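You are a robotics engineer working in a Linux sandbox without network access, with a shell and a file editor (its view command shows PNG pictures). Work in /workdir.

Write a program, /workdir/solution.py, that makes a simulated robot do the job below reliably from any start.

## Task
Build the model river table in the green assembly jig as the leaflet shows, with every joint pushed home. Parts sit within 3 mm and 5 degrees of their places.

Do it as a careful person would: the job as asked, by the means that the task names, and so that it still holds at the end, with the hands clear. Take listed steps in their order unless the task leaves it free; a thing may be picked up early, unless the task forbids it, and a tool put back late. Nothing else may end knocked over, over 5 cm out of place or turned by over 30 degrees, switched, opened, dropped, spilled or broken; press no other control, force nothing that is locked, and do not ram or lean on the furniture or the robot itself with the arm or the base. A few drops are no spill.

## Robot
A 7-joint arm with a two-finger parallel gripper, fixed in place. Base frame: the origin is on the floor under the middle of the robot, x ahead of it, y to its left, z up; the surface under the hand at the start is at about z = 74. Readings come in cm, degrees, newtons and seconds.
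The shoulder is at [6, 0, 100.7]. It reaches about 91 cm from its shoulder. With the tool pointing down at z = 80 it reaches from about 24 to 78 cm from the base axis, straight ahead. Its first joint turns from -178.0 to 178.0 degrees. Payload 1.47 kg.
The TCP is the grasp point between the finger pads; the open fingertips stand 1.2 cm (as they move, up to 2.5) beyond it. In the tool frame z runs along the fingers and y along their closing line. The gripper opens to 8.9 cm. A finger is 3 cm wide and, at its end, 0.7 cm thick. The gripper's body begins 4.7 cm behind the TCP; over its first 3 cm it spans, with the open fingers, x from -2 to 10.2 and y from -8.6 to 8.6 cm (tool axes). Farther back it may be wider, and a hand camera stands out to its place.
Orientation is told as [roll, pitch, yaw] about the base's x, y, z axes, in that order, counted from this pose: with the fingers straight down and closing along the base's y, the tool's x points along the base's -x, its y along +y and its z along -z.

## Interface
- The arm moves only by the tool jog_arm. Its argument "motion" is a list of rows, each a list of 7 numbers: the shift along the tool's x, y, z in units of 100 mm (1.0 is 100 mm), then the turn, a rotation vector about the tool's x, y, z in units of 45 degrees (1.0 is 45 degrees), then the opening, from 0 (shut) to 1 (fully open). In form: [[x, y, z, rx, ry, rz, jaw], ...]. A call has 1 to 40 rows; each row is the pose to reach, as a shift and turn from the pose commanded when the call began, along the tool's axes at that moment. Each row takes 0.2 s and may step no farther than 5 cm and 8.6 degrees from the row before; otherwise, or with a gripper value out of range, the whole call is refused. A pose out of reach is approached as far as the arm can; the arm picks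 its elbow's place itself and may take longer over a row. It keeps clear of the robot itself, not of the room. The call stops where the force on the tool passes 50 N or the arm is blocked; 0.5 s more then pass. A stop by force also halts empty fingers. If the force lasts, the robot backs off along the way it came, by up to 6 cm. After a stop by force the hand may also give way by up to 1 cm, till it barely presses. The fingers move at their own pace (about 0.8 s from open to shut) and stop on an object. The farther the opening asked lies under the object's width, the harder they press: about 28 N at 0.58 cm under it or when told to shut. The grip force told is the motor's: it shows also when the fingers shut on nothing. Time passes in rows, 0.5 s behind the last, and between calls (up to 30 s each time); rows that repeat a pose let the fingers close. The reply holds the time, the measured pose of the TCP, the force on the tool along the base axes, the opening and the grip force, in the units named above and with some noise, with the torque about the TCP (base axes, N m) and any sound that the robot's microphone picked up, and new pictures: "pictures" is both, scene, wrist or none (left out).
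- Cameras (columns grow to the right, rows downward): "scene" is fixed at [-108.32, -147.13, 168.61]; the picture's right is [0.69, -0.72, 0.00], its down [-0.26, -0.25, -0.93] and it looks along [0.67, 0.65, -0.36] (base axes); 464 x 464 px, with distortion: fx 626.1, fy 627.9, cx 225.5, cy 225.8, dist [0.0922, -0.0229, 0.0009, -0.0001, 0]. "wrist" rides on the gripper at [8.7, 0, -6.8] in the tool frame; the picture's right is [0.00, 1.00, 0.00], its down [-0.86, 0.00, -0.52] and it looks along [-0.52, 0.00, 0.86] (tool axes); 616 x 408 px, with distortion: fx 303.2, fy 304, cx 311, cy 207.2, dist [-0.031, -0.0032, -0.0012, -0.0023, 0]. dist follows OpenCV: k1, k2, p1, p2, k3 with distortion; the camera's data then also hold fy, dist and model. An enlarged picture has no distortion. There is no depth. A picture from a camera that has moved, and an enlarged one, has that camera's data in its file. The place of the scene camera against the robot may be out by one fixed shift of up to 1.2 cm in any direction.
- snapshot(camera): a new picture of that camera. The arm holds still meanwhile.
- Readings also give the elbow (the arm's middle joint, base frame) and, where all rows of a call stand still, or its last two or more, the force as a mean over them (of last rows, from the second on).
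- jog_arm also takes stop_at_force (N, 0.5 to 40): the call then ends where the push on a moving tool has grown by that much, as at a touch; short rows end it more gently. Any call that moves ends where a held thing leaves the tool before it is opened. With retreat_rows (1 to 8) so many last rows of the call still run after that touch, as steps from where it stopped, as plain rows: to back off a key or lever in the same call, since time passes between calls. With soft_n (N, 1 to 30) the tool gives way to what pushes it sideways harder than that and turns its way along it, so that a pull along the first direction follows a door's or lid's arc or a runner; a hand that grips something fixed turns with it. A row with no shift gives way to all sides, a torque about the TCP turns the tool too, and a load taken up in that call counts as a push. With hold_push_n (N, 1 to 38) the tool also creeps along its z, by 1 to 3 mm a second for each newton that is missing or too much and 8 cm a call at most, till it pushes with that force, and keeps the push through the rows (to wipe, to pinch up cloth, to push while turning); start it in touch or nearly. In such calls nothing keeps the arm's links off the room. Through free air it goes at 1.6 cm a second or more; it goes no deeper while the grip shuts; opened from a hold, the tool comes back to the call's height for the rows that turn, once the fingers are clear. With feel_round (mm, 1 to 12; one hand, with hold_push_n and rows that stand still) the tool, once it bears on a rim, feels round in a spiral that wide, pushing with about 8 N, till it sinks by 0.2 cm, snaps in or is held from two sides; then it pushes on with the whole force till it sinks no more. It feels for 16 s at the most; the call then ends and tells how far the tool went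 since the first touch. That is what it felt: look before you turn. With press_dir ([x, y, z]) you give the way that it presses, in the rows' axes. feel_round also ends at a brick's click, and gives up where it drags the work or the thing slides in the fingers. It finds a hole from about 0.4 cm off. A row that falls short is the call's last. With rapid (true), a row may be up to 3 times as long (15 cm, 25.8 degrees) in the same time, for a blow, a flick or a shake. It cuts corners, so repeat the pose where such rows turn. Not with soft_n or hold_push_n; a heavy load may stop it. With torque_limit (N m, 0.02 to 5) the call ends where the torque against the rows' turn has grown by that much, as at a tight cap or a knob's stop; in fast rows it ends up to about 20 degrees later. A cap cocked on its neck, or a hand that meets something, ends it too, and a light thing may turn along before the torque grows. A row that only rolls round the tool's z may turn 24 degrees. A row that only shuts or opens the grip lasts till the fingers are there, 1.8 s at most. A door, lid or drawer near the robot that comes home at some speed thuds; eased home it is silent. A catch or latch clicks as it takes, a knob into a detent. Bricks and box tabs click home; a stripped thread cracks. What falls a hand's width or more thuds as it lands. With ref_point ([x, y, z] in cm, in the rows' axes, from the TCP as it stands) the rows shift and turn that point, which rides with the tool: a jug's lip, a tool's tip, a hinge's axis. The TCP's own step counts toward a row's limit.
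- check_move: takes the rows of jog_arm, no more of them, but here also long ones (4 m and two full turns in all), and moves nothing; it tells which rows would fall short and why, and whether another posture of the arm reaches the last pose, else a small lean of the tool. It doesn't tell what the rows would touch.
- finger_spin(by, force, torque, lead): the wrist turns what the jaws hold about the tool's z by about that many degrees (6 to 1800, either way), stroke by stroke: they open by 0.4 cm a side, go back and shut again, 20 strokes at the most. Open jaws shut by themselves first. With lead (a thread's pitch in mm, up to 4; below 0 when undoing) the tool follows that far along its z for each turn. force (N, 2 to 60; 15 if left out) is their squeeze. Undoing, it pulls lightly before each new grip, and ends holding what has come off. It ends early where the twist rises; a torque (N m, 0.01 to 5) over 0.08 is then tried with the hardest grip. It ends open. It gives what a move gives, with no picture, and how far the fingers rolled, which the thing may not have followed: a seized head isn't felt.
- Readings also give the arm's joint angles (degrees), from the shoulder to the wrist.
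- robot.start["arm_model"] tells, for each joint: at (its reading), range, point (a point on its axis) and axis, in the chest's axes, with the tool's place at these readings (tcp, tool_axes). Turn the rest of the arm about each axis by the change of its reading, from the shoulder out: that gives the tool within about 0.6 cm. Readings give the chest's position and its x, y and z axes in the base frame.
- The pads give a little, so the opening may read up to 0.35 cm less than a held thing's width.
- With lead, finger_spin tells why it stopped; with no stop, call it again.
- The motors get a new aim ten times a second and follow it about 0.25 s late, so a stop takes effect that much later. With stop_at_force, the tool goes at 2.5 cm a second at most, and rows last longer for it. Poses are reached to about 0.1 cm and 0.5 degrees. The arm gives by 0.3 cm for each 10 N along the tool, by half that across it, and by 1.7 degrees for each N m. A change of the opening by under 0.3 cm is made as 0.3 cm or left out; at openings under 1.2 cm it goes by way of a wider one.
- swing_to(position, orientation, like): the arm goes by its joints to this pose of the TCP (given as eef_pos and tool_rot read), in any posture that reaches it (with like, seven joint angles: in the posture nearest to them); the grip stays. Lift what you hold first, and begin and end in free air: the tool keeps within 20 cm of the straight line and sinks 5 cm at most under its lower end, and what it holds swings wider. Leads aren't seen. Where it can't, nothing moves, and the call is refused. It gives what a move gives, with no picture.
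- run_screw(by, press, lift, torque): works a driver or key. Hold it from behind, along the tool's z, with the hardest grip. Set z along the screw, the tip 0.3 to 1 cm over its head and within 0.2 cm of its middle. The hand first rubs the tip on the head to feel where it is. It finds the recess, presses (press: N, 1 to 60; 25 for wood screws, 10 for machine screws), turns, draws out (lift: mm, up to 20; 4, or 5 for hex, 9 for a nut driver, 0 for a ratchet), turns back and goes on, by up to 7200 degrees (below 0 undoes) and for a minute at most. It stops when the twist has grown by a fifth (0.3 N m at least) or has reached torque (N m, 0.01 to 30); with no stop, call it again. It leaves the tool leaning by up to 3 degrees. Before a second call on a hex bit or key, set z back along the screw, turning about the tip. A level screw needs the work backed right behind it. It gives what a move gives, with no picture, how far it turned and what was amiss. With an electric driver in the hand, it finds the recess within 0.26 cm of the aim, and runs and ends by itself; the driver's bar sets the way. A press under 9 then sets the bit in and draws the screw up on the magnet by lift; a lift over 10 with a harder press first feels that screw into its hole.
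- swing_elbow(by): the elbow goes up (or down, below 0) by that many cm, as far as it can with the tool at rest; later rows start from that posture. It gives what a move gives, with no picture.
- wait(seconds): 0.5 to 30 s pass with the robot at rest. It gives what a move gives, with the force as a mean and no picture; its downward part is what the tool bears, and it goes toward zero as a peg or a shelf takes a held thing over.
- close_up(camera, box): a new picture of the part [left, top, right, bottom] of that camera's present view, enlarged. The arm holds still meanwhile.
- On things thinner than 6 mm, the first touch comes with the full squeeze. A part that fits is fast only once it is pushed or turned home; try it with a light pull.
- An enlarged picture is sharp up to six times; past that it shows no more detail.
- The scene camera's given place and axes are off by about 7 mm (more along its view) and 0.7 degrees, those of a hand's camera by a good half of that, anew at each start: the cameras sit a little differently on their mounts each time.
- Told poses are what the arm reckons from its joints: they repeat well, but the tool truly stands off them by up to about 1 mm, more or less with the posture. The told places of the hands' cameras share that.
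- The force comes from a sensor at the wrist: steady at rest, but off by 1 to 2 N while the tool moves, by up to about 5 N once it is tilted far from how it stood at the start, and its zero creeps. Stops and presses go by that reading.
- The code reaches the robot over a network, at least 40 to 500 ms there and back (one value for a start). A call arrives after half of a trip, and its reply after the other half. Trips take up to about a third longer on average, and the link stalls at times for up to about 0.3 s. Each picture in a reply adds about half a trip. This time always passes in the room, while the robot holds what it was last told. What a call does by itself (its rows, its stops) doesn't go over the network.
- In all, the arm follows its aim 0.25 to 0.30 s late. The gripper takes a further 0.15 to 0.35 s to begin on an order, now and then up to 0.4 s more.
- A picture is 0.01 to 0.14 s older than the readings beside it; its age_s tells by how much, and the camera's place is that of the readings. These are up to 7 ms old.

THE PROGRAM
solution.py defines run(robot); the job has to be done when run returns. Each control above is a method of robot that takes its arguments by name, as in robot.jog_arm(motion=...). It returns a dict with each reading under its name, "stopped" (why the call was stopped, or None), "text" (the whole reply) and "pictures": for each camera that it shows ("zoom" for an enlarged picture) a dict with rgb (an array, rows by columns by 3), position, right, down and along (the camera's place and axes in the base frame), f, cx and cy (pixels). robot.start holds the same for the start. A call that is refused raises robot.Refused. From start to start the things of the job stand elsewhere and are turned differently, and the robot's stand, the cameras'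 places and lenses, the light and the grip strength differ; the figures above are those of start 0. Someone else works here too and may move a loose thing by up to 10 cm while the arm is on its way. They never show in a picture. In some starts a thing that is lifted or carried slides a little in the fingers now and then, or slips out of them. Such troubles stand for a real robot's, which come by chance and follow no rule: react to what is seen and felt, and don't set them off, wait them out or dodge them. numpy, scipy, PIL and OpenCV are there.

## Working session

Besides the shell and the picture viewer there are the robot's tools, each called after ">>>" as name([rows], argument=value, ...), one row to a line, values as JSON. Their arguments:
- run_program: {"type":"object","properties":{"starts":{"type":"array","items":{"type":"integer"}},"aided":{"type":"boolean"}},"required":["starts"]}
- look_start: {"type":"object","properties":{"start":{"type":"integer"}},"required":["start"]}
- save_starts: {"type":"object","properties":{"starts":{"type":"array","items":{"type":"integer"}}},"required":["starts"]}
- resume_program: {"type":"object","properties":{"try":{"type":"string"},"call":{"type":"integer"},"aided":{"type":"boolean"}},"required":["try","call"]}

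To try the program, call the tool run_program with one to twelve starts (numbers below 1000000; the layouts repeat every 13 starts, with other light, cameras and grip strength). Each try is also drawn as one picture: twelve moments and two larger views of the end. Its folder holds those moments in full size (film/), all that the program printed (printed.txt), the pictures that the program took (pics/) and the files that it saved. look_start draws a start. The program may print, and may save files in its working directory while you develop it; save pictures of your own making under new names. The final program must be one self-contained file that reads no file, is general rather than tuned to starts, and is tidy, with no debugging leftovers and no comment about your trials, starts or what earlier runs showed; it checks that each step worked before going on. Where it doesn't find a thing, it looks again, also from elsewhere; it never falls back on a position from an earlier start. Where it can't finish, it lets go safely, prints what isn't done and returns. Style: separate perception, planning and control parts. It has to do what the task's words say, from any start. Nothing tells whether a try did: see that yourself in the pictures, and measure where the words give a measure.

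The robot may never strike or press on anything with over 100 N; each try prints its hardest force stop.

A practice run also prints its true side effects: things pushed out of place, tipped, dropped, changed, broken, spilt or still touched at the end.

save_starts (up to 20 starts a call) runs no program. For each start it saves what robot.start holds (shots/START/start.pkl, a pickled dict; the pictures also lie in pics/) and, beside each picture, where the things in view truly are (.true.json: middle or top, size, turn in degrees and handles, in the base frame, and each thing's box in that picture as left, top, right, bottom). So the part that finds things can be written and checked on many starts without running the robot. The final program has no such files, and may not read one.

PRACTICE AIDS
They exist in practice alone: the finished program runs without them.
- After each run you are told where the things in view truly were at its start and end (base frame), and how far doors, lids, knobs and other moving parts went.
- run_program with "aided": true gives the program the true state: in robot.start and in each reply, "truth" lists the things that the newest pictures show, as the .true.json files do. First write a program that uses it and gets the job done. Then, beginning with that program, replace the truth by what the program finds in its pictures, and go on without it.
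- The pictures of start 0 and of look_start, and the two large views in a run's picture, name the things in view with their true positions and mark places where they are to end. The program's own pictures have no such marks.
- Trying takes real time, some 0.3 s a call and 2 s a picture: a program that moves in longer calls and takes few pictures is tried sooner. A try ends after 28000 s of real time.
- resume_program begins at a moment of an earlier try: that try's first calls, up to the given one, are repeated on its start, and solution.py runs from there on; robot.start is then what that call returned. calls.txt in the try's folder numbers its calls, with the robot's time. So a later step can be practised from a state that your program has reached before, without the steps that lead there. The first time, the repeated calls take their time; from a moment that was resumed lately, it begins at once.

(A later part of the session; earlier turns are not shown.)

```bash
cd /workdir; for s in 50 51 52 54 55 56 58 59 60 61; do echo "=== $s"; grep -n "==== step [67]\|^wedge\|^pressed\|inspect wedge" runs/040_start$s/log.txt | cut -c1-130 | awk '/wedge over/{o=$3" "$4; next} /wedge down False/{printf "   F(%s) z=%s x=%s\n", o, $7,$5; next} /wedge down True/{print "   T(" o ") " $0; next} {print}' | tail -n 32 | sed 's/\[ */[/g' | cut -c1-120; done 2>&1 | grep -v "^   F" | head -220
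```

```text
=== 50
252:[k83] inspect wedge [-0.02 -0.17  0.1   0.08  1.34 -0.52] 0.66 0.28 24.6 0.03
254:==== step 7 wedge t 1677.6
341:[k107] inspect wedge [-0.11 -0.15  0.03 -1.77  0.09 -3.35] 0.49 0.2 30.4 0.03
344:==== step 7 wedge t 2104.8
   T(-0.15 0) 357:wedge down True [-10.43   0.     5.25   0.46  -3.15  -0.35] [0.1, -0.3, -0.5]
359:[k113] inspect wedge [0.09 -0.09  0.53 -0.48  0.32 -0.19] 0.63 0.36 50.0 0.03
360:pressed 0.53 -0.46 [0.3, -0.1, -0.6]
361:[k114] inspect wedge [0.15 -0.06  0.21 -1.04  0.9  -0.39] 0.6 0.39 24.9 0.04
362:pressed 0.22 -0.12 [0.2, 0.0, -0.6]
363:[k115] inspect wedge [0.14 -0.07  0.2  -1.35  1.35 -0.46] 0.62 0.37 24.7 0.04
371:[k122] inspect wedge [0.02 -0.07 -0.29 -0.28 -0.01 -2.9 ] 0.54 0.32 25.7 0.03
372:[k123] inspect wedge [0.13 -0.13  0.1   0.43  0.42  1.5 ] 0.58 0.24 22.1 0.03
405:[k140] inspect wedge [0.02 -0.05 -0.29 -0.22  0.19 -2.34] 0.87 0.81 14.6 0.03
406:[k141] inspect wedge [0.04 -0.2   0.04  0.01  0.49  1.3 ] 0.59 0.2 15.6 0.05
409:pressed 0.15 -0.29 [-1.2, 0.0, 3.3]
457:[k167] inspect wedge [-0.25 -0.16 -0.51  1.2   0.36  1.57] 0.65 0.25 23.6 0.03
459:[k168] inspect wedge [0.04  0.12  0.22 -1.04  1.31  0.98] 0.59 0.32 26.9 0.03
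=== 51
113:==== step 6 wedge t 649.9
134:==== step 6 wedge t 821.4
   T(-0.15 0) 147:wedge down True [10.54   -0.02    5.22   -5.61   -0.51 -179.85] [-0.3, -0.5, -0.2]
149:[k48] inspect wedge [-0.06 -0.03  0.43  0.57  0.26 -0.24] 0.65 0.46 50.3 0.03
150:pressed 0.43 -0.34 [0.0, -0.5, 0.2]
151:[k49] inspect wedge [-0.05  0.02 -0.02  1.49 -1.37 -2.52] 0.64 0.3 23.1 0.05
159:[k56] inspect wedge [0.01 -0.03 -0.05  0.96 -0.95 -2.34] 0.65 0.25 20.6 0.03
171:==== step 7 wedge t 1100.0
   T(-0.05 0) 199:wedge down True [-10.59   0.05   5.21  -5.11   0.36 179.85] [-0.3, -0.3, -0.1]
201:[k67] inspect wedge [-0.02  0.09  0.3   0.4   0.38 -0.  ] 0.67 0.42 50.3 0.03
202:pressed 0.3 -0.18 [-0.4, -0.4, 0.5]
203:[k68] inspect wedge [0.04 0.08 0.05 1.32 0.45 2.8 ] 0.63 0.35 23.8 0.05
211:[k75] inspect wedge [-0.12 -0.01 -0.18  0.35 -0.76 -2.19] 0.59 0.34 22.1 0.02
212:[k76] inspect wedge [0.04 0.12 0.01 1.24 0.65 2.13] 0.66 0.25 24.7 0.04
232:[k87] inspect wedge [-0.15 -0.08 -0.1   0.23 -1.23 -2.02] 0.63 0.39 19.1 0.03
233:[k88] inspect wedge [-0.04  0.07  0.01  1.55  0.42  1.35] 0.59 0.16 20.7 0.03
265:[k103] inspect wedge [-0.08  0.01 -0.21 -0.08 -0.71 -1.78] 0.53 0.38 20.2 0.03
267:[k104] inspect wedge [0.13 0.04 0.03 0.65 1.6  2.04] 0.56 0.4 47.3 0.02
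316:[k129] inspect wedge [-0.11  0.1  -0.21 -0.64 -0.87 -0.88] 0.71 0.39 26.8 0.03
318:[k130] inspect wedge [0.17  0.09 -0.04  0.46  1.58  2.18] 0.66 0.36 25.2 0.03
=== 52
327:==== step 6 wedge t 1848.9
409:==== step 6 wedge t 2527.8
428:==== step 6 wedge t 2695.1
   T(-0.15 0) 441:wedge down True [10.56   -0.02    5.23   -4.86    0.46 -179.49] [0.2, 0.9, -0.1]
442:[k139] inspect wedge [-0.08 -0.11  0.21  0.16  0.02  0.3 ] 0.54 0.2 25.6 0.04
443:pressed 0.21 -0.11 [-0.1, 0.9, -0.1]
444:[k140] inspect wedge [-0.11 -0.11  0.09 -0.02  0.22  0.48] 0.53 0.29 25.2 0.04
452:[k147] inspect wedge [-0.07 -0.06  0.09  0.64  0.03  0.36] 0.67 0.44 21.8 0.02
454:==== step 7 wedge t 2885.6
473:[k158] inspect wedge [-0.08 -0.09  0.12  0.56  0.31  0.21] 0.5 0.31 32.2 0.02
475:==== step 7 wedge t 3061.5
   T(-0.07 0) 498:wedge down True [-10.55   0.09   5.25   0.45  -3.17   0.03] [0.2, 1.2, 0.0]
499:[k165] inspect wedge [0.09  0.08 -0.31  1.22  0.08  2.08] 0.62 0.26 22.8 0.06
507:[k172] inspect wedge [-0.04 -0.01  0.03  0.54 -0.42 -0.46] 0.56 0.29 21.5 0.03
508:[k173] inspect wedge [0.1   0.11 -0.32  0.98 -0.22  2.18] 0.57 0.35 21.8 0.03
539:[k188] inspect wedge [-0.06 -0.01 -0.02  0.61 -0.26 -0.45] 0.6 0.24 19.7 0.04
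540:[k189] inspect wedge [0.05  0.06 -0.4   1.61 -0.51  2.17] 0.59 0.38 22.9 0.02
625:[k227] inspect wedge [-0.2  -0.06 -0.02  0.1  -1.   -0.61] 0.84 0.36 9.1 0.04
626:[k228] inspect wedge [0.09 -0.   -0.44  1.77 -0.11  1.84] 0.83 0.7 9.5 0.04
663:[k248] inspect wedge [-0.22  0.01 -0.15 -0.96 -1.1  -0.26] 0.74 0.52 26.7 0.02
665:[k249] inspect wedge [0.16  0.21 -0.46 -0.1  -0.02  1.32] 0.77 0.46 25.8 0.02
=== 54
139:==== step 6 wedge t 924.9
179:==== step 6 wedge t 1211.2
197:==== step 6 wedge t 1351.9
   T(-0.12 0) 215:wedge down True [10.6   -0.17   5.21   6.08   0.28 179.61] [0.1, -0.7, 0.7]
217:[k74] inspect wedge [0.03 -0.1   0.39  0.24  0.41 -1.02] 0.69 0.42 48.0 0.03
218:pressed 0.39 -0.28 [0.0, -0.3, 0.6]
219:[k75] inspect wedge [0.02 -0.11  0.04  0.85  0.53 -1.49] 0.53 0.37 23.8 0.04
227:[k82] inspect wedge [0.01 -0.1  -0.02  0.24  0.39  0.14] 0.73 0.49 43.0 0.02
239:==== step 7 wedge t 1628.9
256:[k96] inspect wedge [0.02 -0.09 -0.03  0.27  0.22  0.81] 0.78 0.65 44.8 0.02
269:==== step 7 wedge t 1824.8
   T(-0.15 0) 282:wedge down True [-10.57   0.03   5.24  -0.2   -3.32  -0.3 ] [-0.2, -0.5, 0.6]
284:[k104] inspect wedge [0.03  0.01  0.43  0.38 -0.02 -0.33] 0.68 0.5 50.3 0.03
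285:pressed 0.43 -0.35 [0.0, -0.1, 0.7]
286:[k105] inspect wedge [0.11 -0.03  0.05  0.45  0.7  -0.2 ] 0.58 0.41 24.1 0.04
294:[k112] inspect wedge [-0.04 -0.08 -0.08  0.19 -0.41  0.95] 0.7 0.36 27.9 0.03
295:[k113] inspect wedge [0.04 0.02 0.05 0.59 1.56 0.12] 0.78 0.42 26.6 0.04
325:[k128] inspect wedge [-0.11 -0.03 -0.13 -1.19 -0.23  1.08] 0.75 0.55 22.6 0.03
326:[k129] inspect wedge [0.06 -0.02  0.    1.09  1.56  0.17] 0.73 0.32 20.9 0.04
396:[k160] inspect wedge [-0.1  -0.   -0.13 -1.78 -0.99  0.66] 0.8 0.54 23.8 0.03
398:[k161] inspect wedge [0.11 -0.02 -0.12  1.86  1.65  0.32] 0.8 0.44 22.5 0.03
=== 55
119:==== step 6 wedge t 800.6
141:==== step 6 wedge t 976.1
   T(-0.19 0) 149:wedge down True [10.53   0.04   5.28   5.18   1.22 179.76] [0.4, -0.9, 0.3]
151:[k49] inspect wedge [-0.02  0.04  0.31 -0.34  0.34  0.35] 0.62 0.41 51.5 0.03
152:pressed 0.31 -0.25 [0.3, -0.1, -0.1]
153:[k50] inspect wedge [-0.06  0.11 -0.02  1.18 -0.61 -3.11] 0.64 0.32 24.3 0.05
161:[k57] inspect wedge [0.01  0.06 -0.09  1.24 -0.3  -2.79] 0.65 0.44 26.2 0.02
183:==== step 7 wedge t 1292.4
   T(-0.15 0) 196:wedge down True [-10.54   0.03   5.26  -4.18   0.17 179.8 ] [0.4, 0.1, 0.3]
198:[k68] inspect wedge [-0.03  0.03  0.55  0.17  1.35  0.23] 0.61 0.43 47.7 0.03
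199:pressed 0.56 -0.43 [0.6, 0.4, 1.3]
200:[k69] inspect wedge [0.1  -0.05  0.11  0.27  1.8   0.19] 0.53 0.35 24.6 0.04
208:[k76] inspect wedge [-0.08  0.05 -0.06  0.67 -0.69 -2.75] 0.58 0.4 20.9 0.02
209:[k77] inspect wedge [-0.    0.    0.03 -0.6   1.82 -0.01] 0.62 0.29 21.2 0.02
241:[k92] inspect wedge [-0.1   0.08 -0.06  0.36 -1.65 -2.61] 0.57 0.4 33.0 0.02
242:[k93] inspect wedge [0.12 0.   0.09 0.96 2.6  0.07] 0.76 0.31 14.8 0.03
262:[k105] inspect wedge [-0.03  0.03 -0.05  0.66 -1.5  -2.44] 0.64 0.34 14.0 0.04
263:[k106] inspect wedge [0.03  0.03  0.04  0.72  2.22 -0.04] 0.82 0.47 15.9 0.04
312:[k131] inspect wedge [-0.11  0.08 -0.03 -0.1  -1.51 -1.2 ] 0.88 0.73 23.3 0.03
314:[k132] inspect wedge [0.16  0.04  0.    0.66  2.24 -0.4 ] 0.82 0.72 23.8 0.03
=== 56
145:==== step 6 wedge t 803.5
183:==== step 6 wedge t 1058.2
   T(-0.08 0) 206:wedge down True [10.7     0.04    5.28   -4.67    0.56 -179.74] [1.4, 0.0, 1.0]
208:[k70] inspect wedge [-0.08  0.09  0.36  0.49 -1.22 -0.44] 0.71 0.48 48.3 0.03
209:pressed 0.36 -0.15 [1.3, -0.3, 3.6]
210:[k71] inspect wedge [-0.07  0.03  0.17  0.63 -1.87 -0.1 ] 0.57 0.42 24.4 0.04
211:pressed 0.18 -0.01 [1.5, -0.5, 2.3]
212:[k72] inspect wedge [-0.1   0.07  0.02  0.43 -1.92  0.11] 0.55 0.35 24.1 0.04
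220:[k79] inspect wedge [-0.06  0.1   0.06  1.31 -2.08  0.52] 0.74 0.49 46.5 0.02
222:==== step 7 wedge t 1320.7
   T(-0.12 0) 240:wedge down True [-10.6    0.08   5.24   0.12  -3.46   0.17] [2.1, -0.4, 1.2]
242:[k85] inspect wedge [0.01  0.12  0.44  0.09 -0.47 -0.19] 0.64 0.4 50.6 0.03
243:pressed 0.44 -0.35 [1.3, -0.4, 1.1]
244:[k86] inspect wedge [0.06  0.22 -0.07  2.45  1.69  1.47] 0.64 0.46 23.2 0.05
252:[k93] inspect wedge [-0.04  0.13  0.03  1.23 -2.23  0.8 ] 0.78 0.29 25.9 0.04
253:[k94] inspect wedge [0.04  0.15 -0.06  1.35  1.48  1.1 ] 0.63 0.43 26.4 0.03
294:[k113] inspect wedge [-0.12  0.11  0.04  1.12 -2.2   1.04] 0.71 0.52 21.2 0.03
295:[k114] inspect wedge [0.06  0.12 -0.05  1.28  1.71  0.74] 0.58 0.29 24.5 0.03
354:[k142] inspect wedge [-0.12  0.11 -0.14  0.83 -1.51  0.1 ] 0.83 0.53 27.1 0.02
356:[k143] inspect wedge [0.12  0.22 -0.07  1.06  1.82  0.51] 0.72 0.52 35.2 0.03
381:[k158] inspect wedge [-0.11  0.09 -0.12  0.53 -1.33 -0.26] 0.8 0.55 23.9 0.03
383:[k159] inspect wedge [0.1   0.16 -0.06  1.23  1.76  0.26] 0.82 0.71 22.4 0.03
=== 58
140:==== step 6 wedge t 970.5
160:==== step 6 wedge t 1145.0
   T(-0.12 0) 179:wedge down True [10.57    0.11    5.26   -5.25   -0.15 -179.69] [0.5, 0.4, 1.2]
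181:[k59] inspect wedge [0.09  0.12  0.51 -0.09 -0.36  0.37] 0.7 0.34 51.4 0.03
182:pressed 0.51 -0.35 [0.5, 0.4, 0.9]
183:[k60] inspect wedge [-0.01  0.03  0.03  0.1  -0.16  0.33] 0.54 0.36 23.7 0.04
191:[k67] inspect wedge [0.01  0.06  0.05  0.33 -0.04  0.3 ] 0.66 0.42 26.4 0.02
203:==== step 7 wedge t 1485.8
   T(-0.12 0) 221:wedge down True [-10.56   0.01   5.2   -0.05  -3.64   0.28] [0.4, 1.1, 0.8]
223:[k76] inspect wedge [-0.02 -0.01  0.41 -0.1  -0.46 -0.2 ] 0.64 0.29 50.2 0.03
224:pressed 0.41 -0.33 [0.2, 0.5, 0.6]
225:[k77] inspect wedge [0.07 -0.03  0.03  0.15  0.02 -0.19] 0.5 0.35 24.2 0.04
233:[k84] inspect wedge [-0.1   0.04 -0.1   0.12 -0.98  0.6 ] 0.66 0.39 25.8 0.02
234:[k85] inspect wedge [0.08  0.03  0.04 -0.51  0.35 -0.41] 0.63 0.3 16.6 0.04
265:[k100] inspect wedge [-0.09  0.01 -0.12  0.56 -1.35  0.57] 0.68 0.38 23.5 0.03
266:[k101] inspect wedge [0.13 -0.06 -0.07 -0.23  1.14 -0.95] 0.59 0.37 23.5 0.03
308:[k122] inspect wedge [-0.21 -0.11  0.04  0.03 -1.57  0.28] 0.8 0.38 11.8 0.04
309:[k123] inspect wedge [0.01 -0.08 -0.4   2.44 -0.43 -1.8 ] 0.8 0.59 15.7 0.03
356:[k146] inspect wedge [-0.26 -0.02  0.01  0.33 -1.96  0.21] 0.84 0.51 22.6 0.03
358:[k147] inspect wedge [0.01  0.02 -0.41  2.1   0.12 -1.54] 0.72 0.53 23.7 0.03
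=== 59
102:==== step 6 wedge t 743.6
   T(-0.15 0) 115:wedge down True [10.54   -0.04    5.26   -5.51    0.11 -179.55] [-0.4, -0.4, 0.5]
117:[k35] inspect wedge [-0.06 -0.05  0.27  0.99  0.44  0.16] 0.67 0.39 48.7 0.04
118:pressed 0.27 -0.17 [-0.7, -0.2, 0.4]
119:[k36] inspect wedge [-0.16 -0.04  0.03  1.03 -0.07  0.3 ] 0.5 0.35 23.7 0.04
127:[k43] inspect wedge [-0.11 -0.08  0.03  0.64 -0.72  0.97] 0.67 0.37 30.6 0.02
129:==== step 7 wedge t 978.2
147:[k54] inspect wedge [-0.12 -0.05  0.04  0.08 -0.89  1.55] 0.62 0.34 40.2 0.02
196:==== step 7 wedge t 1466.4
   T(-0.04 0) 224:wedge down True [-10.61  -0.04   5.3   -0.58  -3.54   0.16] [-0.9, -0.3, 0.7]
226:[k77] inspect wedge [0.08 -0.07  0.47 -0.56 -0.33 -0.43] 0.65 0.41 48.1 0.03
227:pressed 0.47 -0.34 [-0.7, 0.2, 1.6]
228:[k78] inspect wedge [0.13 0.02 0.03 1.52 2.26 1.27] 0.57 0.28 23.8 0.05
236:[k85] inspect wedge [-0.1  -0.04 -0.27  0.74 -0.41  1.25] 0.7 0.55 30.3 0.02
237:[k86] inspect wedge [0.13 -0.08  0.03 -1.39  1.93  2.23] 0.69 0.55 23.5 0.03
267:[k101] inspect wedge [-0.05 -0.05 -0.3   0.26 -0.3   0.88] 0.6 0.45 22.0 0.02
268:[k102] inspect wedge [0.04 -0.12 -0.03 -1.    2.08  2.18] 0.57 0.24 20.3 0.03
304:[k121] inspect wedge [-0.07 -0.16 -0.26  0.57 -0.11  1.12] 0.7 0.35 9.5 0.04
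305:[k122] inspect wedge [0.11 -0.1   0.05  1.23  2.91  0.35] 0.75 0.37 11.8 0.04
342:[k142] inspect wedge [-0.13  0.   -0.38  0.72 -0.57  0.62] 0.79 0.63 24.2 0.03
344:[k143] inspect wedge [0.17  0.07 -0.04  0.43  2.26  0.13] 0.65 0.38 26.9 0.02
=== 60
102:==== step 6 wedge t 544.9
121:==== step 6 wedge t 696.0
   T(-0.05 0) 149:wedge down True [10.59 -0.09  5.25 -0.18  3.84 -0.03] [0.1, 0.0, 0.1]
151:[k48] inspect wedge [0.   -0.04  0.33  0.15  0.92 -0.68] 0.69 0.58 48.9 0.02
152:pressed 0.33 -0.26 [-0.2, 0.2, -0.1]
153:[k49] inspect wedge [0.01 -0.03  0.16  1.05  0.79 -1.09] 0.6 0.42 23.9 0.04
154:pressed 0.15 -0.09 [0.1, 0.2, -0.1]
155:[k50] inspect wedge [0.02 -0.01  0.13  1.23  0.41 -1.61] 0.67 0.48 23.7 0.04
163:[k57] inspect wedge [-0.01 -0.08  0.14  0.44  0.73 -1.22] 0.72 0.43 24.0 0.02
165:==== step 7 wedge t 966.8
   T(-0.12 0) 183:wedge down True [-10.58   0.04   5.24  -0.02  -3.51  -0.18] [0.4, 0.3, -0.1]
185:[k63] inspect wedge [-0.   -0.07  0.39 -0.93  0.12  0.35] 0.67 0.42 45.2 0.03
186:pressed 0.39 -0.31 [0.3, 0.0, 0.0]
187:[k64] inspect wedge [0.1   0.01 -0.02  1.49  1.68  2.7 ] 0.68 0.36 23.9 0.05
195:[k71] inspect wedge [-0.14 -0.1  -0.14 -0.32 -0.93 -1.22] 0.65 0.38 23.5 0.02
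196:[k72] inspect wedge [0.04  0.   -0.03  1.28  1.28  2.06] 0.73 0.34 20.2 0.03
228:[k87] inspect wedge [-0.12 -0.09 -0.17 -1.3  -0.91 -0.9 ] 0.69 0.54 36.4 0.02
229:[k88] inspect wedge [0.08 -0.01 -0.01  1.55  1.91  1.74] 0.78 0.49 16.6 0.03
249:[k100] inspect wedge [-0.09 -0.11 -0.17 -1.23 -1.01 -1.16] 0.62 0.35 24.2 0.03
250:[k101] inspect wedge [0.03  0.01 -0.09  1.83  2.07  1.85] 0.61 0.37 16.8 0.05
299:[k126] inspect wedge [-0.13  0.03 -0.19 -1.59 -1.31 -0.83] 0.64 0.4 26.2 0.02
301:[k127] inspect wedge [0.14  0.03 -0.15  2.19  1.62  1.73] 0.83 0.63 23.4 0.03
=== 61
103:==== step 6 wedge t 568.7
124:==== step 6 wedge t 735.0
   T(-0.12 0) 142:wedge down True [10.57    0.07    5.19   -5.5    -0.24 -179.79] [-0.1, 0.1, 0.4]
144:[k46] inspect wedge [0.06  0.07  0.4   0.3  -0.66  0.17] 0.74 0.45 50.5 0.03
145:pressed 0.4 -0.3 [-0.2, 0.1, 0.5]
146:[k47] inspect wedge [-0.01  0.03  0.07 -0.09 -0.48  0.12] 0.59 0.47 23.7 0.04
154:[k54] inspect wedge [-0.02  0.01  0.02 -0.35 -0.16  0.09] 0.52 0.28 21.8 0.02
206:==== step 7 wedge t 1468.8
   T(-0.15 0) 219:wedge down True [-10.53   0.04   5.26  -0.17  -3.75  -0.13] [0.0, -0.1, 0.8]
221:[k72] inspect wedge [-0.02  0.07  0.49  0.2  -0.72 -0.33] 0.65 0.4 52.1 0.03
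222:pressed 0.49 -0.45 [0.0, -0.1, 0.6]
223:[k73] inspect wedge [0.04 -0.04  0.01 -0.47  0.56 -0.2 ] 0.59 0.36 24.1 0.05
231:[k80] inspect wedge [-0.11  0.08 -0.    0.19 -1.22 -0.04] 0.52 0.31 30.0 0.02
232:[k81] inspect wedge [0.08 -0.06 -0.05 -0.87  0.43 -0.06] 0.63 0.43 22.9 0.03
264:[k96] inspect wedge [-0.13  0.01  0.    0.11 -1.55 -0.23] 0.68 0.4 22.6 0.03
265:[k97] inspect wedge [0.04  0.04 -0.03  0.29  1.02 -0.01] 0.69 0.29 18.9 0.03
287:[k110] inspect wedge [-0.03  0.06 -0.05  0.2  -1.34 -0.17] 0.74 0.35 14.2 0.04
288:[k111] inspect wedge [0.02  0.05 -0.04  0.63  0.99 -0.67] 0.67 0.28 21.1 0.03
337:[k136] inspect wedge [-0.11  0.1  -0.08 -1.41 -1.6   2.33] 0.71 0.55 26.9 0.02
339:[k137] inspect wedge [0.17  0.08 -0.1  -0.26  1.55 -0.56] 0.77 0.52 24.7 0.03
```

```bash
cd /workdir; sed -n 1,239p src/10_models.py | grep -n -A22 "def leg_shape\|def stretcher_shape\|def wedge_shape\|def bearer_shape"; sed -n 141,166p runs/040_start52/log.txt | cut -c1-200; sed -n 327,362p runs/040_start52/log.txt | cut -c1-200
```

```text
142:def leg_shape():
143-    half = (block(1.4, 2.8, 0.6, 0, 1.35) + plate([(0.83, 4.3), (2.8, 4.3), (2.8, 9.8), (0.91, 9.8), (0.83, 9.72)], 0.6)
144-             + block(1.4, 2.8, 0.6, 9.8, 11.38, 0.05)
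145-            + plate([(2.8, 5.4), (4.7, 9.1), (4.7, 9.8), (2.8, 9.8)], 0.6))
146-    spans = [[(0.83, -0.6, 4.3), (2.8, 0.6, 9.85)], [(2.8, -0.6, 6.2), (4.7, 0.6, 9.85)],
147-             [(1.4, -0.6, 9.85), (2.8, 0.6, 11.35)], [(1.4, -0.6, 0), (2.8, 0.6, 1.35)]]
148-    return Shape(block(-2.8, 2.8, 0.6, 1.35, 4.3) + mirrored(half),
149-                 [[(-2.8, -0.6, 1.35), (2.8, 0.6, 4.3)]] + mirrored(spans))
150-
151-
152:def stretcher_shape():
153-    end = frame((8.87, 13.5, 0.8), (10.05, 11.53, 0.39), 0, 2.2)
154-    return Shape(block(-8.87, 8.87, 1.2, 0, 2.2) + mirrored(end),
155-                 [[(-8.87, -1.2, 0), (8.87, 1.2, 2.2)], [(-13.5, -0.8, 0), (13.5, 0.8, 2.2)]])
156-
157-
158:def wedge_shape():
159-    return Shape(plate([(-0.5, 0), (0.5, 0), (0.85, 5.2), (-0.85, 5.2)], 0.35),
160-                 [[(-0.85, -0.35, 0), (0.85, 0.35, 5.2)]], spacing=0.1)
161-
162-
163:def bearer_shape():
164-    half = frame((0, 6.8, 1.3), MORTISE, 0, 1.6, 0.06, open_end=True) + peg(DOWEL, 0.39, 1.6, 3.1)
165-    rims = [((x, 0, z), radius) for x in (-DOWEL, DOWEL) for z, radius in ((3.1, 0.4), (3.2, 0.3))]
166-    pegs = mirrored([[(DOWEL - 0.4, -0.4, 1.6), (DOWEL + 0.4, 0.4, 3.2)]])
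167-    return Shape(mirrored(half), [[(-6.8, -1.3, 0), (6.8, 1.3, 1.6)]] + pegs, rims)
168-
169-
170-def bank_spans(lower, upper):
171-    return [[(a, min(lower(a), lower(b)), 0), (b, max(upper(a), upper(b)), 1.6)]
172-            for a, b in zip(BANK_SPANS, BANK_SPANS[1:])]
173-
174-
175-def walnut_shape():
176-    """Its origin lies midway between its two holes."""
177-    def live_edge(x):
178-        return RIVER_BANK(x) + 0.05 - DOWEL
179-    straight, live = np.c_[BANK_STEPS, np.full(len(BANK_STEPS), 2.2)], np.c_[BANK_STEPS, live_edge(BANK_STEPS)]
180-    pieces = strip(straight, live, 0, 1.6, None, live + [0, 0.12], 0.12)
181-    holes = [((x, 0, 1.6), 0.44) for x in (-TRESTLE, TRESTLE)]
182-    return Shape(pieces, bank_spans(live_edge, lambda x: 2.2), holes, spacing=0.25)
183-
184-
185-def river_shape():
==== step 6 wedge t 963.5
[k46] sight wedge [ 0.08  0.1  -0.   -0.04 -0.01 -0.01] 0.93 0.72
at grip wedge 0.0 2.3 True [ 0.03 -0.03 -0.   -0.04  0.11  0.16] 0.76 0.44 [ 0.01 -0.02 -0.03  0.05 -0.04  0.11]
shut 0.72 0.7 23.6 [0.5, 0.8, 0.0]
[k47] hold [-0.   -0.01  0.    0.03 -0.01  0.04] 0.97 0.95
[k48] hold [ 0.01  0.    0.12 -0.01  0.   -0.01] 0.9 0.86
trim [0.05 0.09 0.06 0.07 0.04 0.02]
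wedge over -0.19 0 [  10.54   -0.03    8.25   -4.96   -0.63 -179.87] [0.6, 0.6, -0.1]
stopped: stopped in row 19: the force on the tool changed by as much as was asked; the commanded pose now lies on the row's line, as far along as the tool got 0.78 0.0 [0.6, 0.8, -0.3] 0.68
wedge down False [  10.58    0.01    6.05   -4.96   -0.63 -179.87] [0.6, 1.2, -0.1]
[k49] hold [  0.11  -0.05   0.15   0.1  -12.67   0.12] 0.8 0.23
trim [0.09 0.04 0.04 0.03 0.02]
wedge over -0.15 0 [ 10.58  -0.01   8.31   6.01   0.29 179.84] [0.4, 1.2, 0.0]
stopped: stopped in row 6: the force on the tool changed by as much as was asked; the commanded pose now lies on the row's line, as far along as the tool got 2.66 0.0 [0.3, 0.5, 0.4] 0.68
wedge down False [ 10.57   0.     7.91   6.01   0.29 179.84] [0.7, 0.9, 0.3]
[k50] hold [ 0.01  0.01  0.34 -0.01  0.01 -0.04] 0.66 0.37
trim [0.02]
wedge over -0.15 0 [ 10.56  -0.04   8.22   4.91   0.01 179.84] [0.4, 0.8, 0.3]
stopped: stopped in row 8: the force on the tool changed by as much as was asked; the commanded pose now lies on the row's line, as far along as the tool got 2.32 0.1 [0.5, 1.0, 0.6] 0.68
wedge down False [ 10.58   0.03   7.57   4.91   0.01 179.84] [0.6, 0.9, 0.1]
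[k51] hold [-0.    0.   -0.    0.   -0.    0.01] 0.65 0.42
trim [0.04 0.05 0.03 0.04 0.07 0.06 0.05 0.06 0.03 0.03 0.04 0.06 0.03]
wedge over -0.11 0 [  10.58   -0.02    8.21   -5.53    1.23 -179.85] [0.5, 0.7, -0.2]
stopped: stopped in row 7: the force on the tool changed by as much as was asked; the commanded pose now lies on the row's line, as far along as the tool got 2.27 0.25 [0.3, 1.3, 0.8] 0.68
wedge down False [  10.56    0.04    7.57   -5.53    1.23 -179.85] [0.6, 0.9, 0.6]
[k52] hold [ 0.   -0.    0.    0.01  0.    0.04] 0.62 0.42
==== step 6 wedge t 1848.9
[k94] sight wedge [-0.11 -0.   -0.01  0.   -0.    0.02] 0.91 0.6
at grip wedge 0.0 2.3 True [-0.01  0.05 -0.04  0.2   0.1  -0.03] 0.96 0.81 [ 0.08 -0.03 -0.06 -0.03 -0.53 -0.02]
shut 0.68 0.7 24.0 [0.1, 0.2, -0.6]
[k95] hold [-0.    0.    0.   -0.01 -0.02 -0.01] 0.91 0.89
[k96] hold [-0.    0.01  0.   -0.03 -0.02 -0.03] 0.88 0.89
trim [0.03 0.05 0.07 0.04 0.04 0.03 0.08 0.04 0.03 0.01]
wedge over -0.19 0 [  10.43    0.18    8.26   -5.43   -0.84 -179.26] [0.2, 0.3, -1.1]
stopped: stopped in row 18: the force on the tool changed by as much as was asked; the commanded pose now lies on the row's line, as far along as the tool got 0.8 0.1 [0.1, 0.4, -1.2] 0.68
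wedge down False [  10.42    0.19    6.08   -5.44   -0.83 -179.36] [-0.1, 0.2, -1.0]
[k97] hold [  0.1   -0.06   0.75   0.13 -18.93   0.17] 0.77 0.38
Setback: the wedge has shifted in the fingers.
[c1230]
spot [ 33.49 -17.49  74.     0.     0.   120.47]
[k98] hold [-0.    0.    0.   -0.01 -0.   -0.02] 0.81 0.65
stopped: stopped in row 10: the force on the tool changed by as much as was asked; the commanded pose now lies on the row's line, as far along as the tool got 0.64 0.3 [-0.2, 0.7, 1.0] 0.72
[c1240]
[k99] inspect foot [-0.02  0.06  0.03 -0.17 -0.12 -0.39] 0.73 0.61 112.4 0.01
[k100] inspect foot [ 0.06  0.02  0.01 -0.25  0.07 -0.03] 0.74 0.61 118.6 0.01
[k101] inspect foot rail [ 0.04  0.07 -0.03  0.52 -0.07  0.11] 0.74 0.45 277.6 0.01
[k102] inspect leg [ 0.01  0.09  0.03 -0.09  0.1   0.11] 0.62 0.52 221.2 0.01
[k103] inspect leg [ 0.01 -0.04  0.01  0.09 -0.12 -0.29] 0.62 0.55 217.6 0.01
doubt stretcher [ 0.04  0.05 -0.32  2.12 -0.3   0.12] 0.16 0.05 266.6 [0.03 0.01 0.01 0.66 0.09 0.08]
[k104] inspect stretcher [ 0.03 -0.01 -0.33  5.86 -0.29  0.03] 0.21 0.08 419.0 0.02
Setback: the stretcher is not in its seat.
[c1290]
loose walnut half 0.68 0.56 639.75 0.04
[k105] search stretcher 6 [np.float32(0.82)] [0.81 0.81 0.8  0.58 0.48 0.48 0.46 0.46]
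stopped: None 1.7 43.1 [0.3, 0.4, -0.5] 8.84
Setback: a move was stopped on the way.
[c1335]
loose walnut half 0.71 0.59 640.75 0.01
[k106] search stretcher 6 [np.float32(0.82)] [0.82 0.72 0.63 0.52 0.52 0.48 0.47 0.47]
[k107] found [ 28.4   -9.7   75.1  157.09 -86.8   -0.66] [-0.    0.01 -1.  ] 0.81 0.49
[c1383]
[k108] inspect foot [ 0.    0.07  0.01  0.02 -0.13 -0.04] 0.76 0.59 190.2 0.01
```

```bash
cd /workdir; cat dev/show.py; grep -n "==== step 6" runs/040_start53/log.txt; awk '/==== step 6/{f=1} f' runs/040_start53/log.txt | cut -c1-170 | head -40; echo; awk '/==== step 7/{f=1} f' runs/040_start50/log.txt | cut -c1-170 | head -32
```

```text
# show.py RUN COLS k[:i,j]... [-n no overlay] [-w wide only]
from lib import *
def load_k(run,k):
    d=undump(glob.glob(f'/workdir/runs/{run}/k{int(k):03d}_*')[0])
    if isinstance(d['shots'],int): d['shots']=undump(glob.glob(f"/workdir/runs/{run}/k{d['shots']:03d}_*")[0])['shots']
    return d
if __name__=='__main__':
    run,cols=sys.argv[1],int(sys.argv[2]); ims=[]
    for a in sys.argv[3:]:
        if a[0]=='-': continue
        k,_,idx=a.partition(':'); d=load_k(run,k); t=d['thing']
        shots=[d['shots'][int(i)] for i in idx.split(',')] if idx else [s for s in d['shots'] if not('-w' in sys.argv and s.enlarged)]
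        for s in shots: ims.append(draw(s,[] if '-n' in sys.argv else [(t.kind.shape,d['pose'])],occluding(d['world'].others(t),t)))
    mont(ims,cols)
143:==== step 6 wedge t 858.5
223:==== step 6 wedge t 1366.7
241:==== step 6 wedge t 1769.0
333:==== step 6 wedge t 2164.3
373:==== step 6 wedge t 2480.6
==== step 6 wedge t 858.5
[k46] sight wedge [ 0.11  0.11 -0.    0.17  0.05 -0.03] 0.87 0.67
at grip wedge 0.0 2.3 True [ 0.05  0.01 -0.06  0.17 -0.05 -0.06] 0.67 0.56 [ 0.02 -0.08 -0.04 -0.92 -0.17 -0.17]
shut 0.68 0.7 28.0 [-0.6, 0.5, 0.3]
[k47] hold [-0.01  0.   -0.01  0.   -0.01 -0.  ] 0.78 0.61
[k48] hold [-0.  0.  0. -0. -0. -0.] 0.65 0.56
trim [0.03 0.03 0.02]
wedge over -0.19 0 [  10.5     0.11    8.24   -5.06    0.74 -179.45] [-0.4, 0.4, 0.3]
stopped: stopped in row 6: the force on the tool changed by as much as was asked; the commanded pose now lies on the row's line, as far along as the tool got 2.6 0.1 [-0.
wedge down False [  10.49    0.14    7.84   -5.22    0.74 -179.44] [-0.5, 0.6, 0.7]
[k49] hold [-0.    0.   -0.    0.   -0.01 -0.  ] 0.68 0.59
trim [0.02]
wedge over -0.15 0 [  10.54    0.06    8.24   -5.07   -0.19 -179.43] [-0.6, 0.5, 0.2]
stopped: stopped in row 16: the force on the tool changed by as much as was asked; the commanded pose now lies on the row's line, as far along as the tool got 0.86 0.14 [
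wedge down False [  10.52    0.1     6.12   -5.07   -0.19 -179.53] [-0.7, 0.6, 0.3]
[k50] hold [  0.14  -0.01   0.6    0.02 -16.38   0.03] 0.85 0.36
Setback: the wedge has shifted in the fingers.
[c684]
spot [ 33.49 -22.5   74.     0.     0.   120.51]
[k51] hold [ 0.    0.02 -0.   -0.06  0.   -0.22] 0.66 0.51
stopped: stopped in row 2: the force on the tool changed by as much as was asked; the commanded pose now lies on the row's line, as far along as the tool got 0.17 0.22 [-
[c694]
[k52] inspect foot [ 0.04  0.07 -0.03 -0.07  0.05 -0.24] 0.82 0.73 110.6 0.01
[k53] inspect foot [-0.05 -0.01 -0.04 -0.28  0.11 -0.15] 0.75 0.61 106.8 0.01
[k54] inspect foot rail [ 0.01  0.04 -0.03 -0.17 -0.14  0.09] 0.79 0.51 268.2 0.01
[k55] inspect leg [ 0.08  0.03  0.01 -0.08 -0.13 -0.05] 0.67 0.57 219.2 0.01
[k56] inspect leg [-0.08 -0.06 -0.01 -0.05 -0.02  0.03] 0.66 0.54 221.4 0.01
doubt stretcher [-0.04 -0.02 -0.32 -1.97  0.31  0.28] 0.18 0.06 264.6 [0.02 0.01 0.01 0.58 0.08 0.07]
[k57] inspect stretcher [-0.06 -0.04 -0.33  5.18 -0.43  0.11] 0.2 0.1 418.8 0.01
Setback: the stretcher is not in its seat.
[c741]
loose bearer 0.66 0.6 627.6 0.21
[k58] search stretcher 6 [np.float32(0.84)] [0.76 0.76 0.76 0.76 0.76 0.76 0.63 0.6 ]
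[k59] found [ 29.68 -15.37  75.16  54.93  88.69  87.94] [-0.    1.   -0.01] 0.76 0.58
[c788]
[k60] inspect foot [ 0.06  0.08 -0.05  0.03 -0.11 -0.03] 0.79 0.67 175.8 0.01
[k61] inspect foot [-0.05 -0.   -0.04 -0.1   0.1  -0.03] 0.79 0.67 173.4 0.01
[k62] inspect foot rail [ 0.02  0.05 -0.04  0.4  -0.05  0.08] 0.75 0.58 260.6 0.01
[k63] inspect leg [ 0.09  0.04 -0.01 -0.03 -0.15  0.01] 0.65 0.56 271.4 0.01
[k64] inspect leg [-0.07 -0.05  0.01 -0.04  0.17 -0.04] 0.66 0.56 274.8 0.01

==== step 7 wedge t 1677.6
[k84] sight wedge [-0.02  0.19  0.   -0.14 -0.22 -0.06] 0.93 0.82
at grip wedge 0.0 2.3 True [ 0.03  0.04 -0.04  0.06 -0.18 -0.08] 0.86 0.41 [ 0.02 -0.02  0.06 -0.76  0.12 -0.08]
shut 0.7 0.7 19.7 [0.2, -0.1, -0.3]
[k85] hold [-0.    0.04 -0.12 -0.09 -0.   -0.1 ] 0.87 0.83
[k86] hold [ 0.01 -0.    0.    0.01  0.02  0.01] 0.96 0.93
trim [0.01]
wedge over -0.19 0 [-10.34  -0.18   8.25  -0.07  -3.47   0.43] [0.4, -0.1, -0.6]
stopped: stopped in row 6: the force on the tool changed by as much as was asked; the commanded pose now lies on the row's line, as far along as the tool got 2.55 0.1 [0.
wedge down False [-10.37  -0.16   7.8   -0.17  -3.47   0.42] [0.1, -0.3, 0.0]
[k87] hold [ 0.   -0.   -0.    0.    0.01  0.01] 0.91 0.91
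trim [0.07 0.03 0.02]
wedge over -0.15 0 [-10.36  -0.16   8.07  -0.47  -3.56   0.41] [0.0, 0.0, -0.3]
stopped: stopped in row 4: the force on the tool changed by as much as was asked; the commanded pose now lies on the row's line, as far along as the tool got 2.47 0.0 [0.
wedge down False [-10.39  -0.14   7.8   -0.47  -3.56   0.41] [0.2, -0.1, -0.1]
[k88] hold [ 0.   -0.   -0.    0.    0.01  0.01] 0.91 0.91
trim [0.01]
wedge over -0.11 0 [-10.42  -0.17   8.23   0.12  -3.35   0.42] [0.2, -0.1, -0.5]
stopped: stopped in row 5: the force on the tool changed by as much as was asked; the commanded pose now lies on the row's line, as far along as the tool got 2.53 0.1 [0.
wedge down False [-10.42  -0.16   7.78   0.12  -3.35   0.42] [0.5, 0.1, -0.6]
[k89] hold [ 0.   -0.   -0.    0.    0.01  0.  ] 0.93 0.93
trim [0.08 0.08 0.09 0.04 0.04 0.05 0.06 0.07 0.06 0.05 0.06 0.01]
wedge over -0.07 0 [-10.45  -0.16   8.21  -0.08  -3.25   0.41] [0.0, 0.1, -0.5]
stopped: stopped in row 4: the force on the tool changed by as much as was asked; the commanded pose now lies on the row's line, as far along as the tool got 2.54 0.0 [0.
wedge down False [-10.44  -0.16   7.8   -0.08  -3.25   0.41] [0.1, -0.2, -0.4]
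[k90] hold [ 0.01  0.   -0.   -0.    0.01 -0.  ] 0.93 0.93
trim [0.08 0.06 0.1  0.04 0.02]
wedge over -0.07 0.05 [-10.47  -0.15   8.3    0.12  -3.93   0.42] [0.3, -0.1, -0.4]
stopped: stopped in row 6: the force on the tool changed by as much as was asked; the commanded pose now lies on the row's line, as far along as the tool got 2.56 0.0 [0.
wedge down False [-10.5   -0.12   7.81   0.12  -3.93   0.42] [0.3, -0.3, -0.2]
[k91] hold [-0. -0. -0.  0.  0.  0.] 0.94 0.93
trim [0.06 0.02]
```

```bash
cd /workdir/dev; python3 show.py 040_start52 3 48:0,1 49:0,1 97:0,1 && cp a.png b.png; python3 show.py 040_start52 2 39:0 45:0 104:0 97:0 -n
```

```text
(no output)
```

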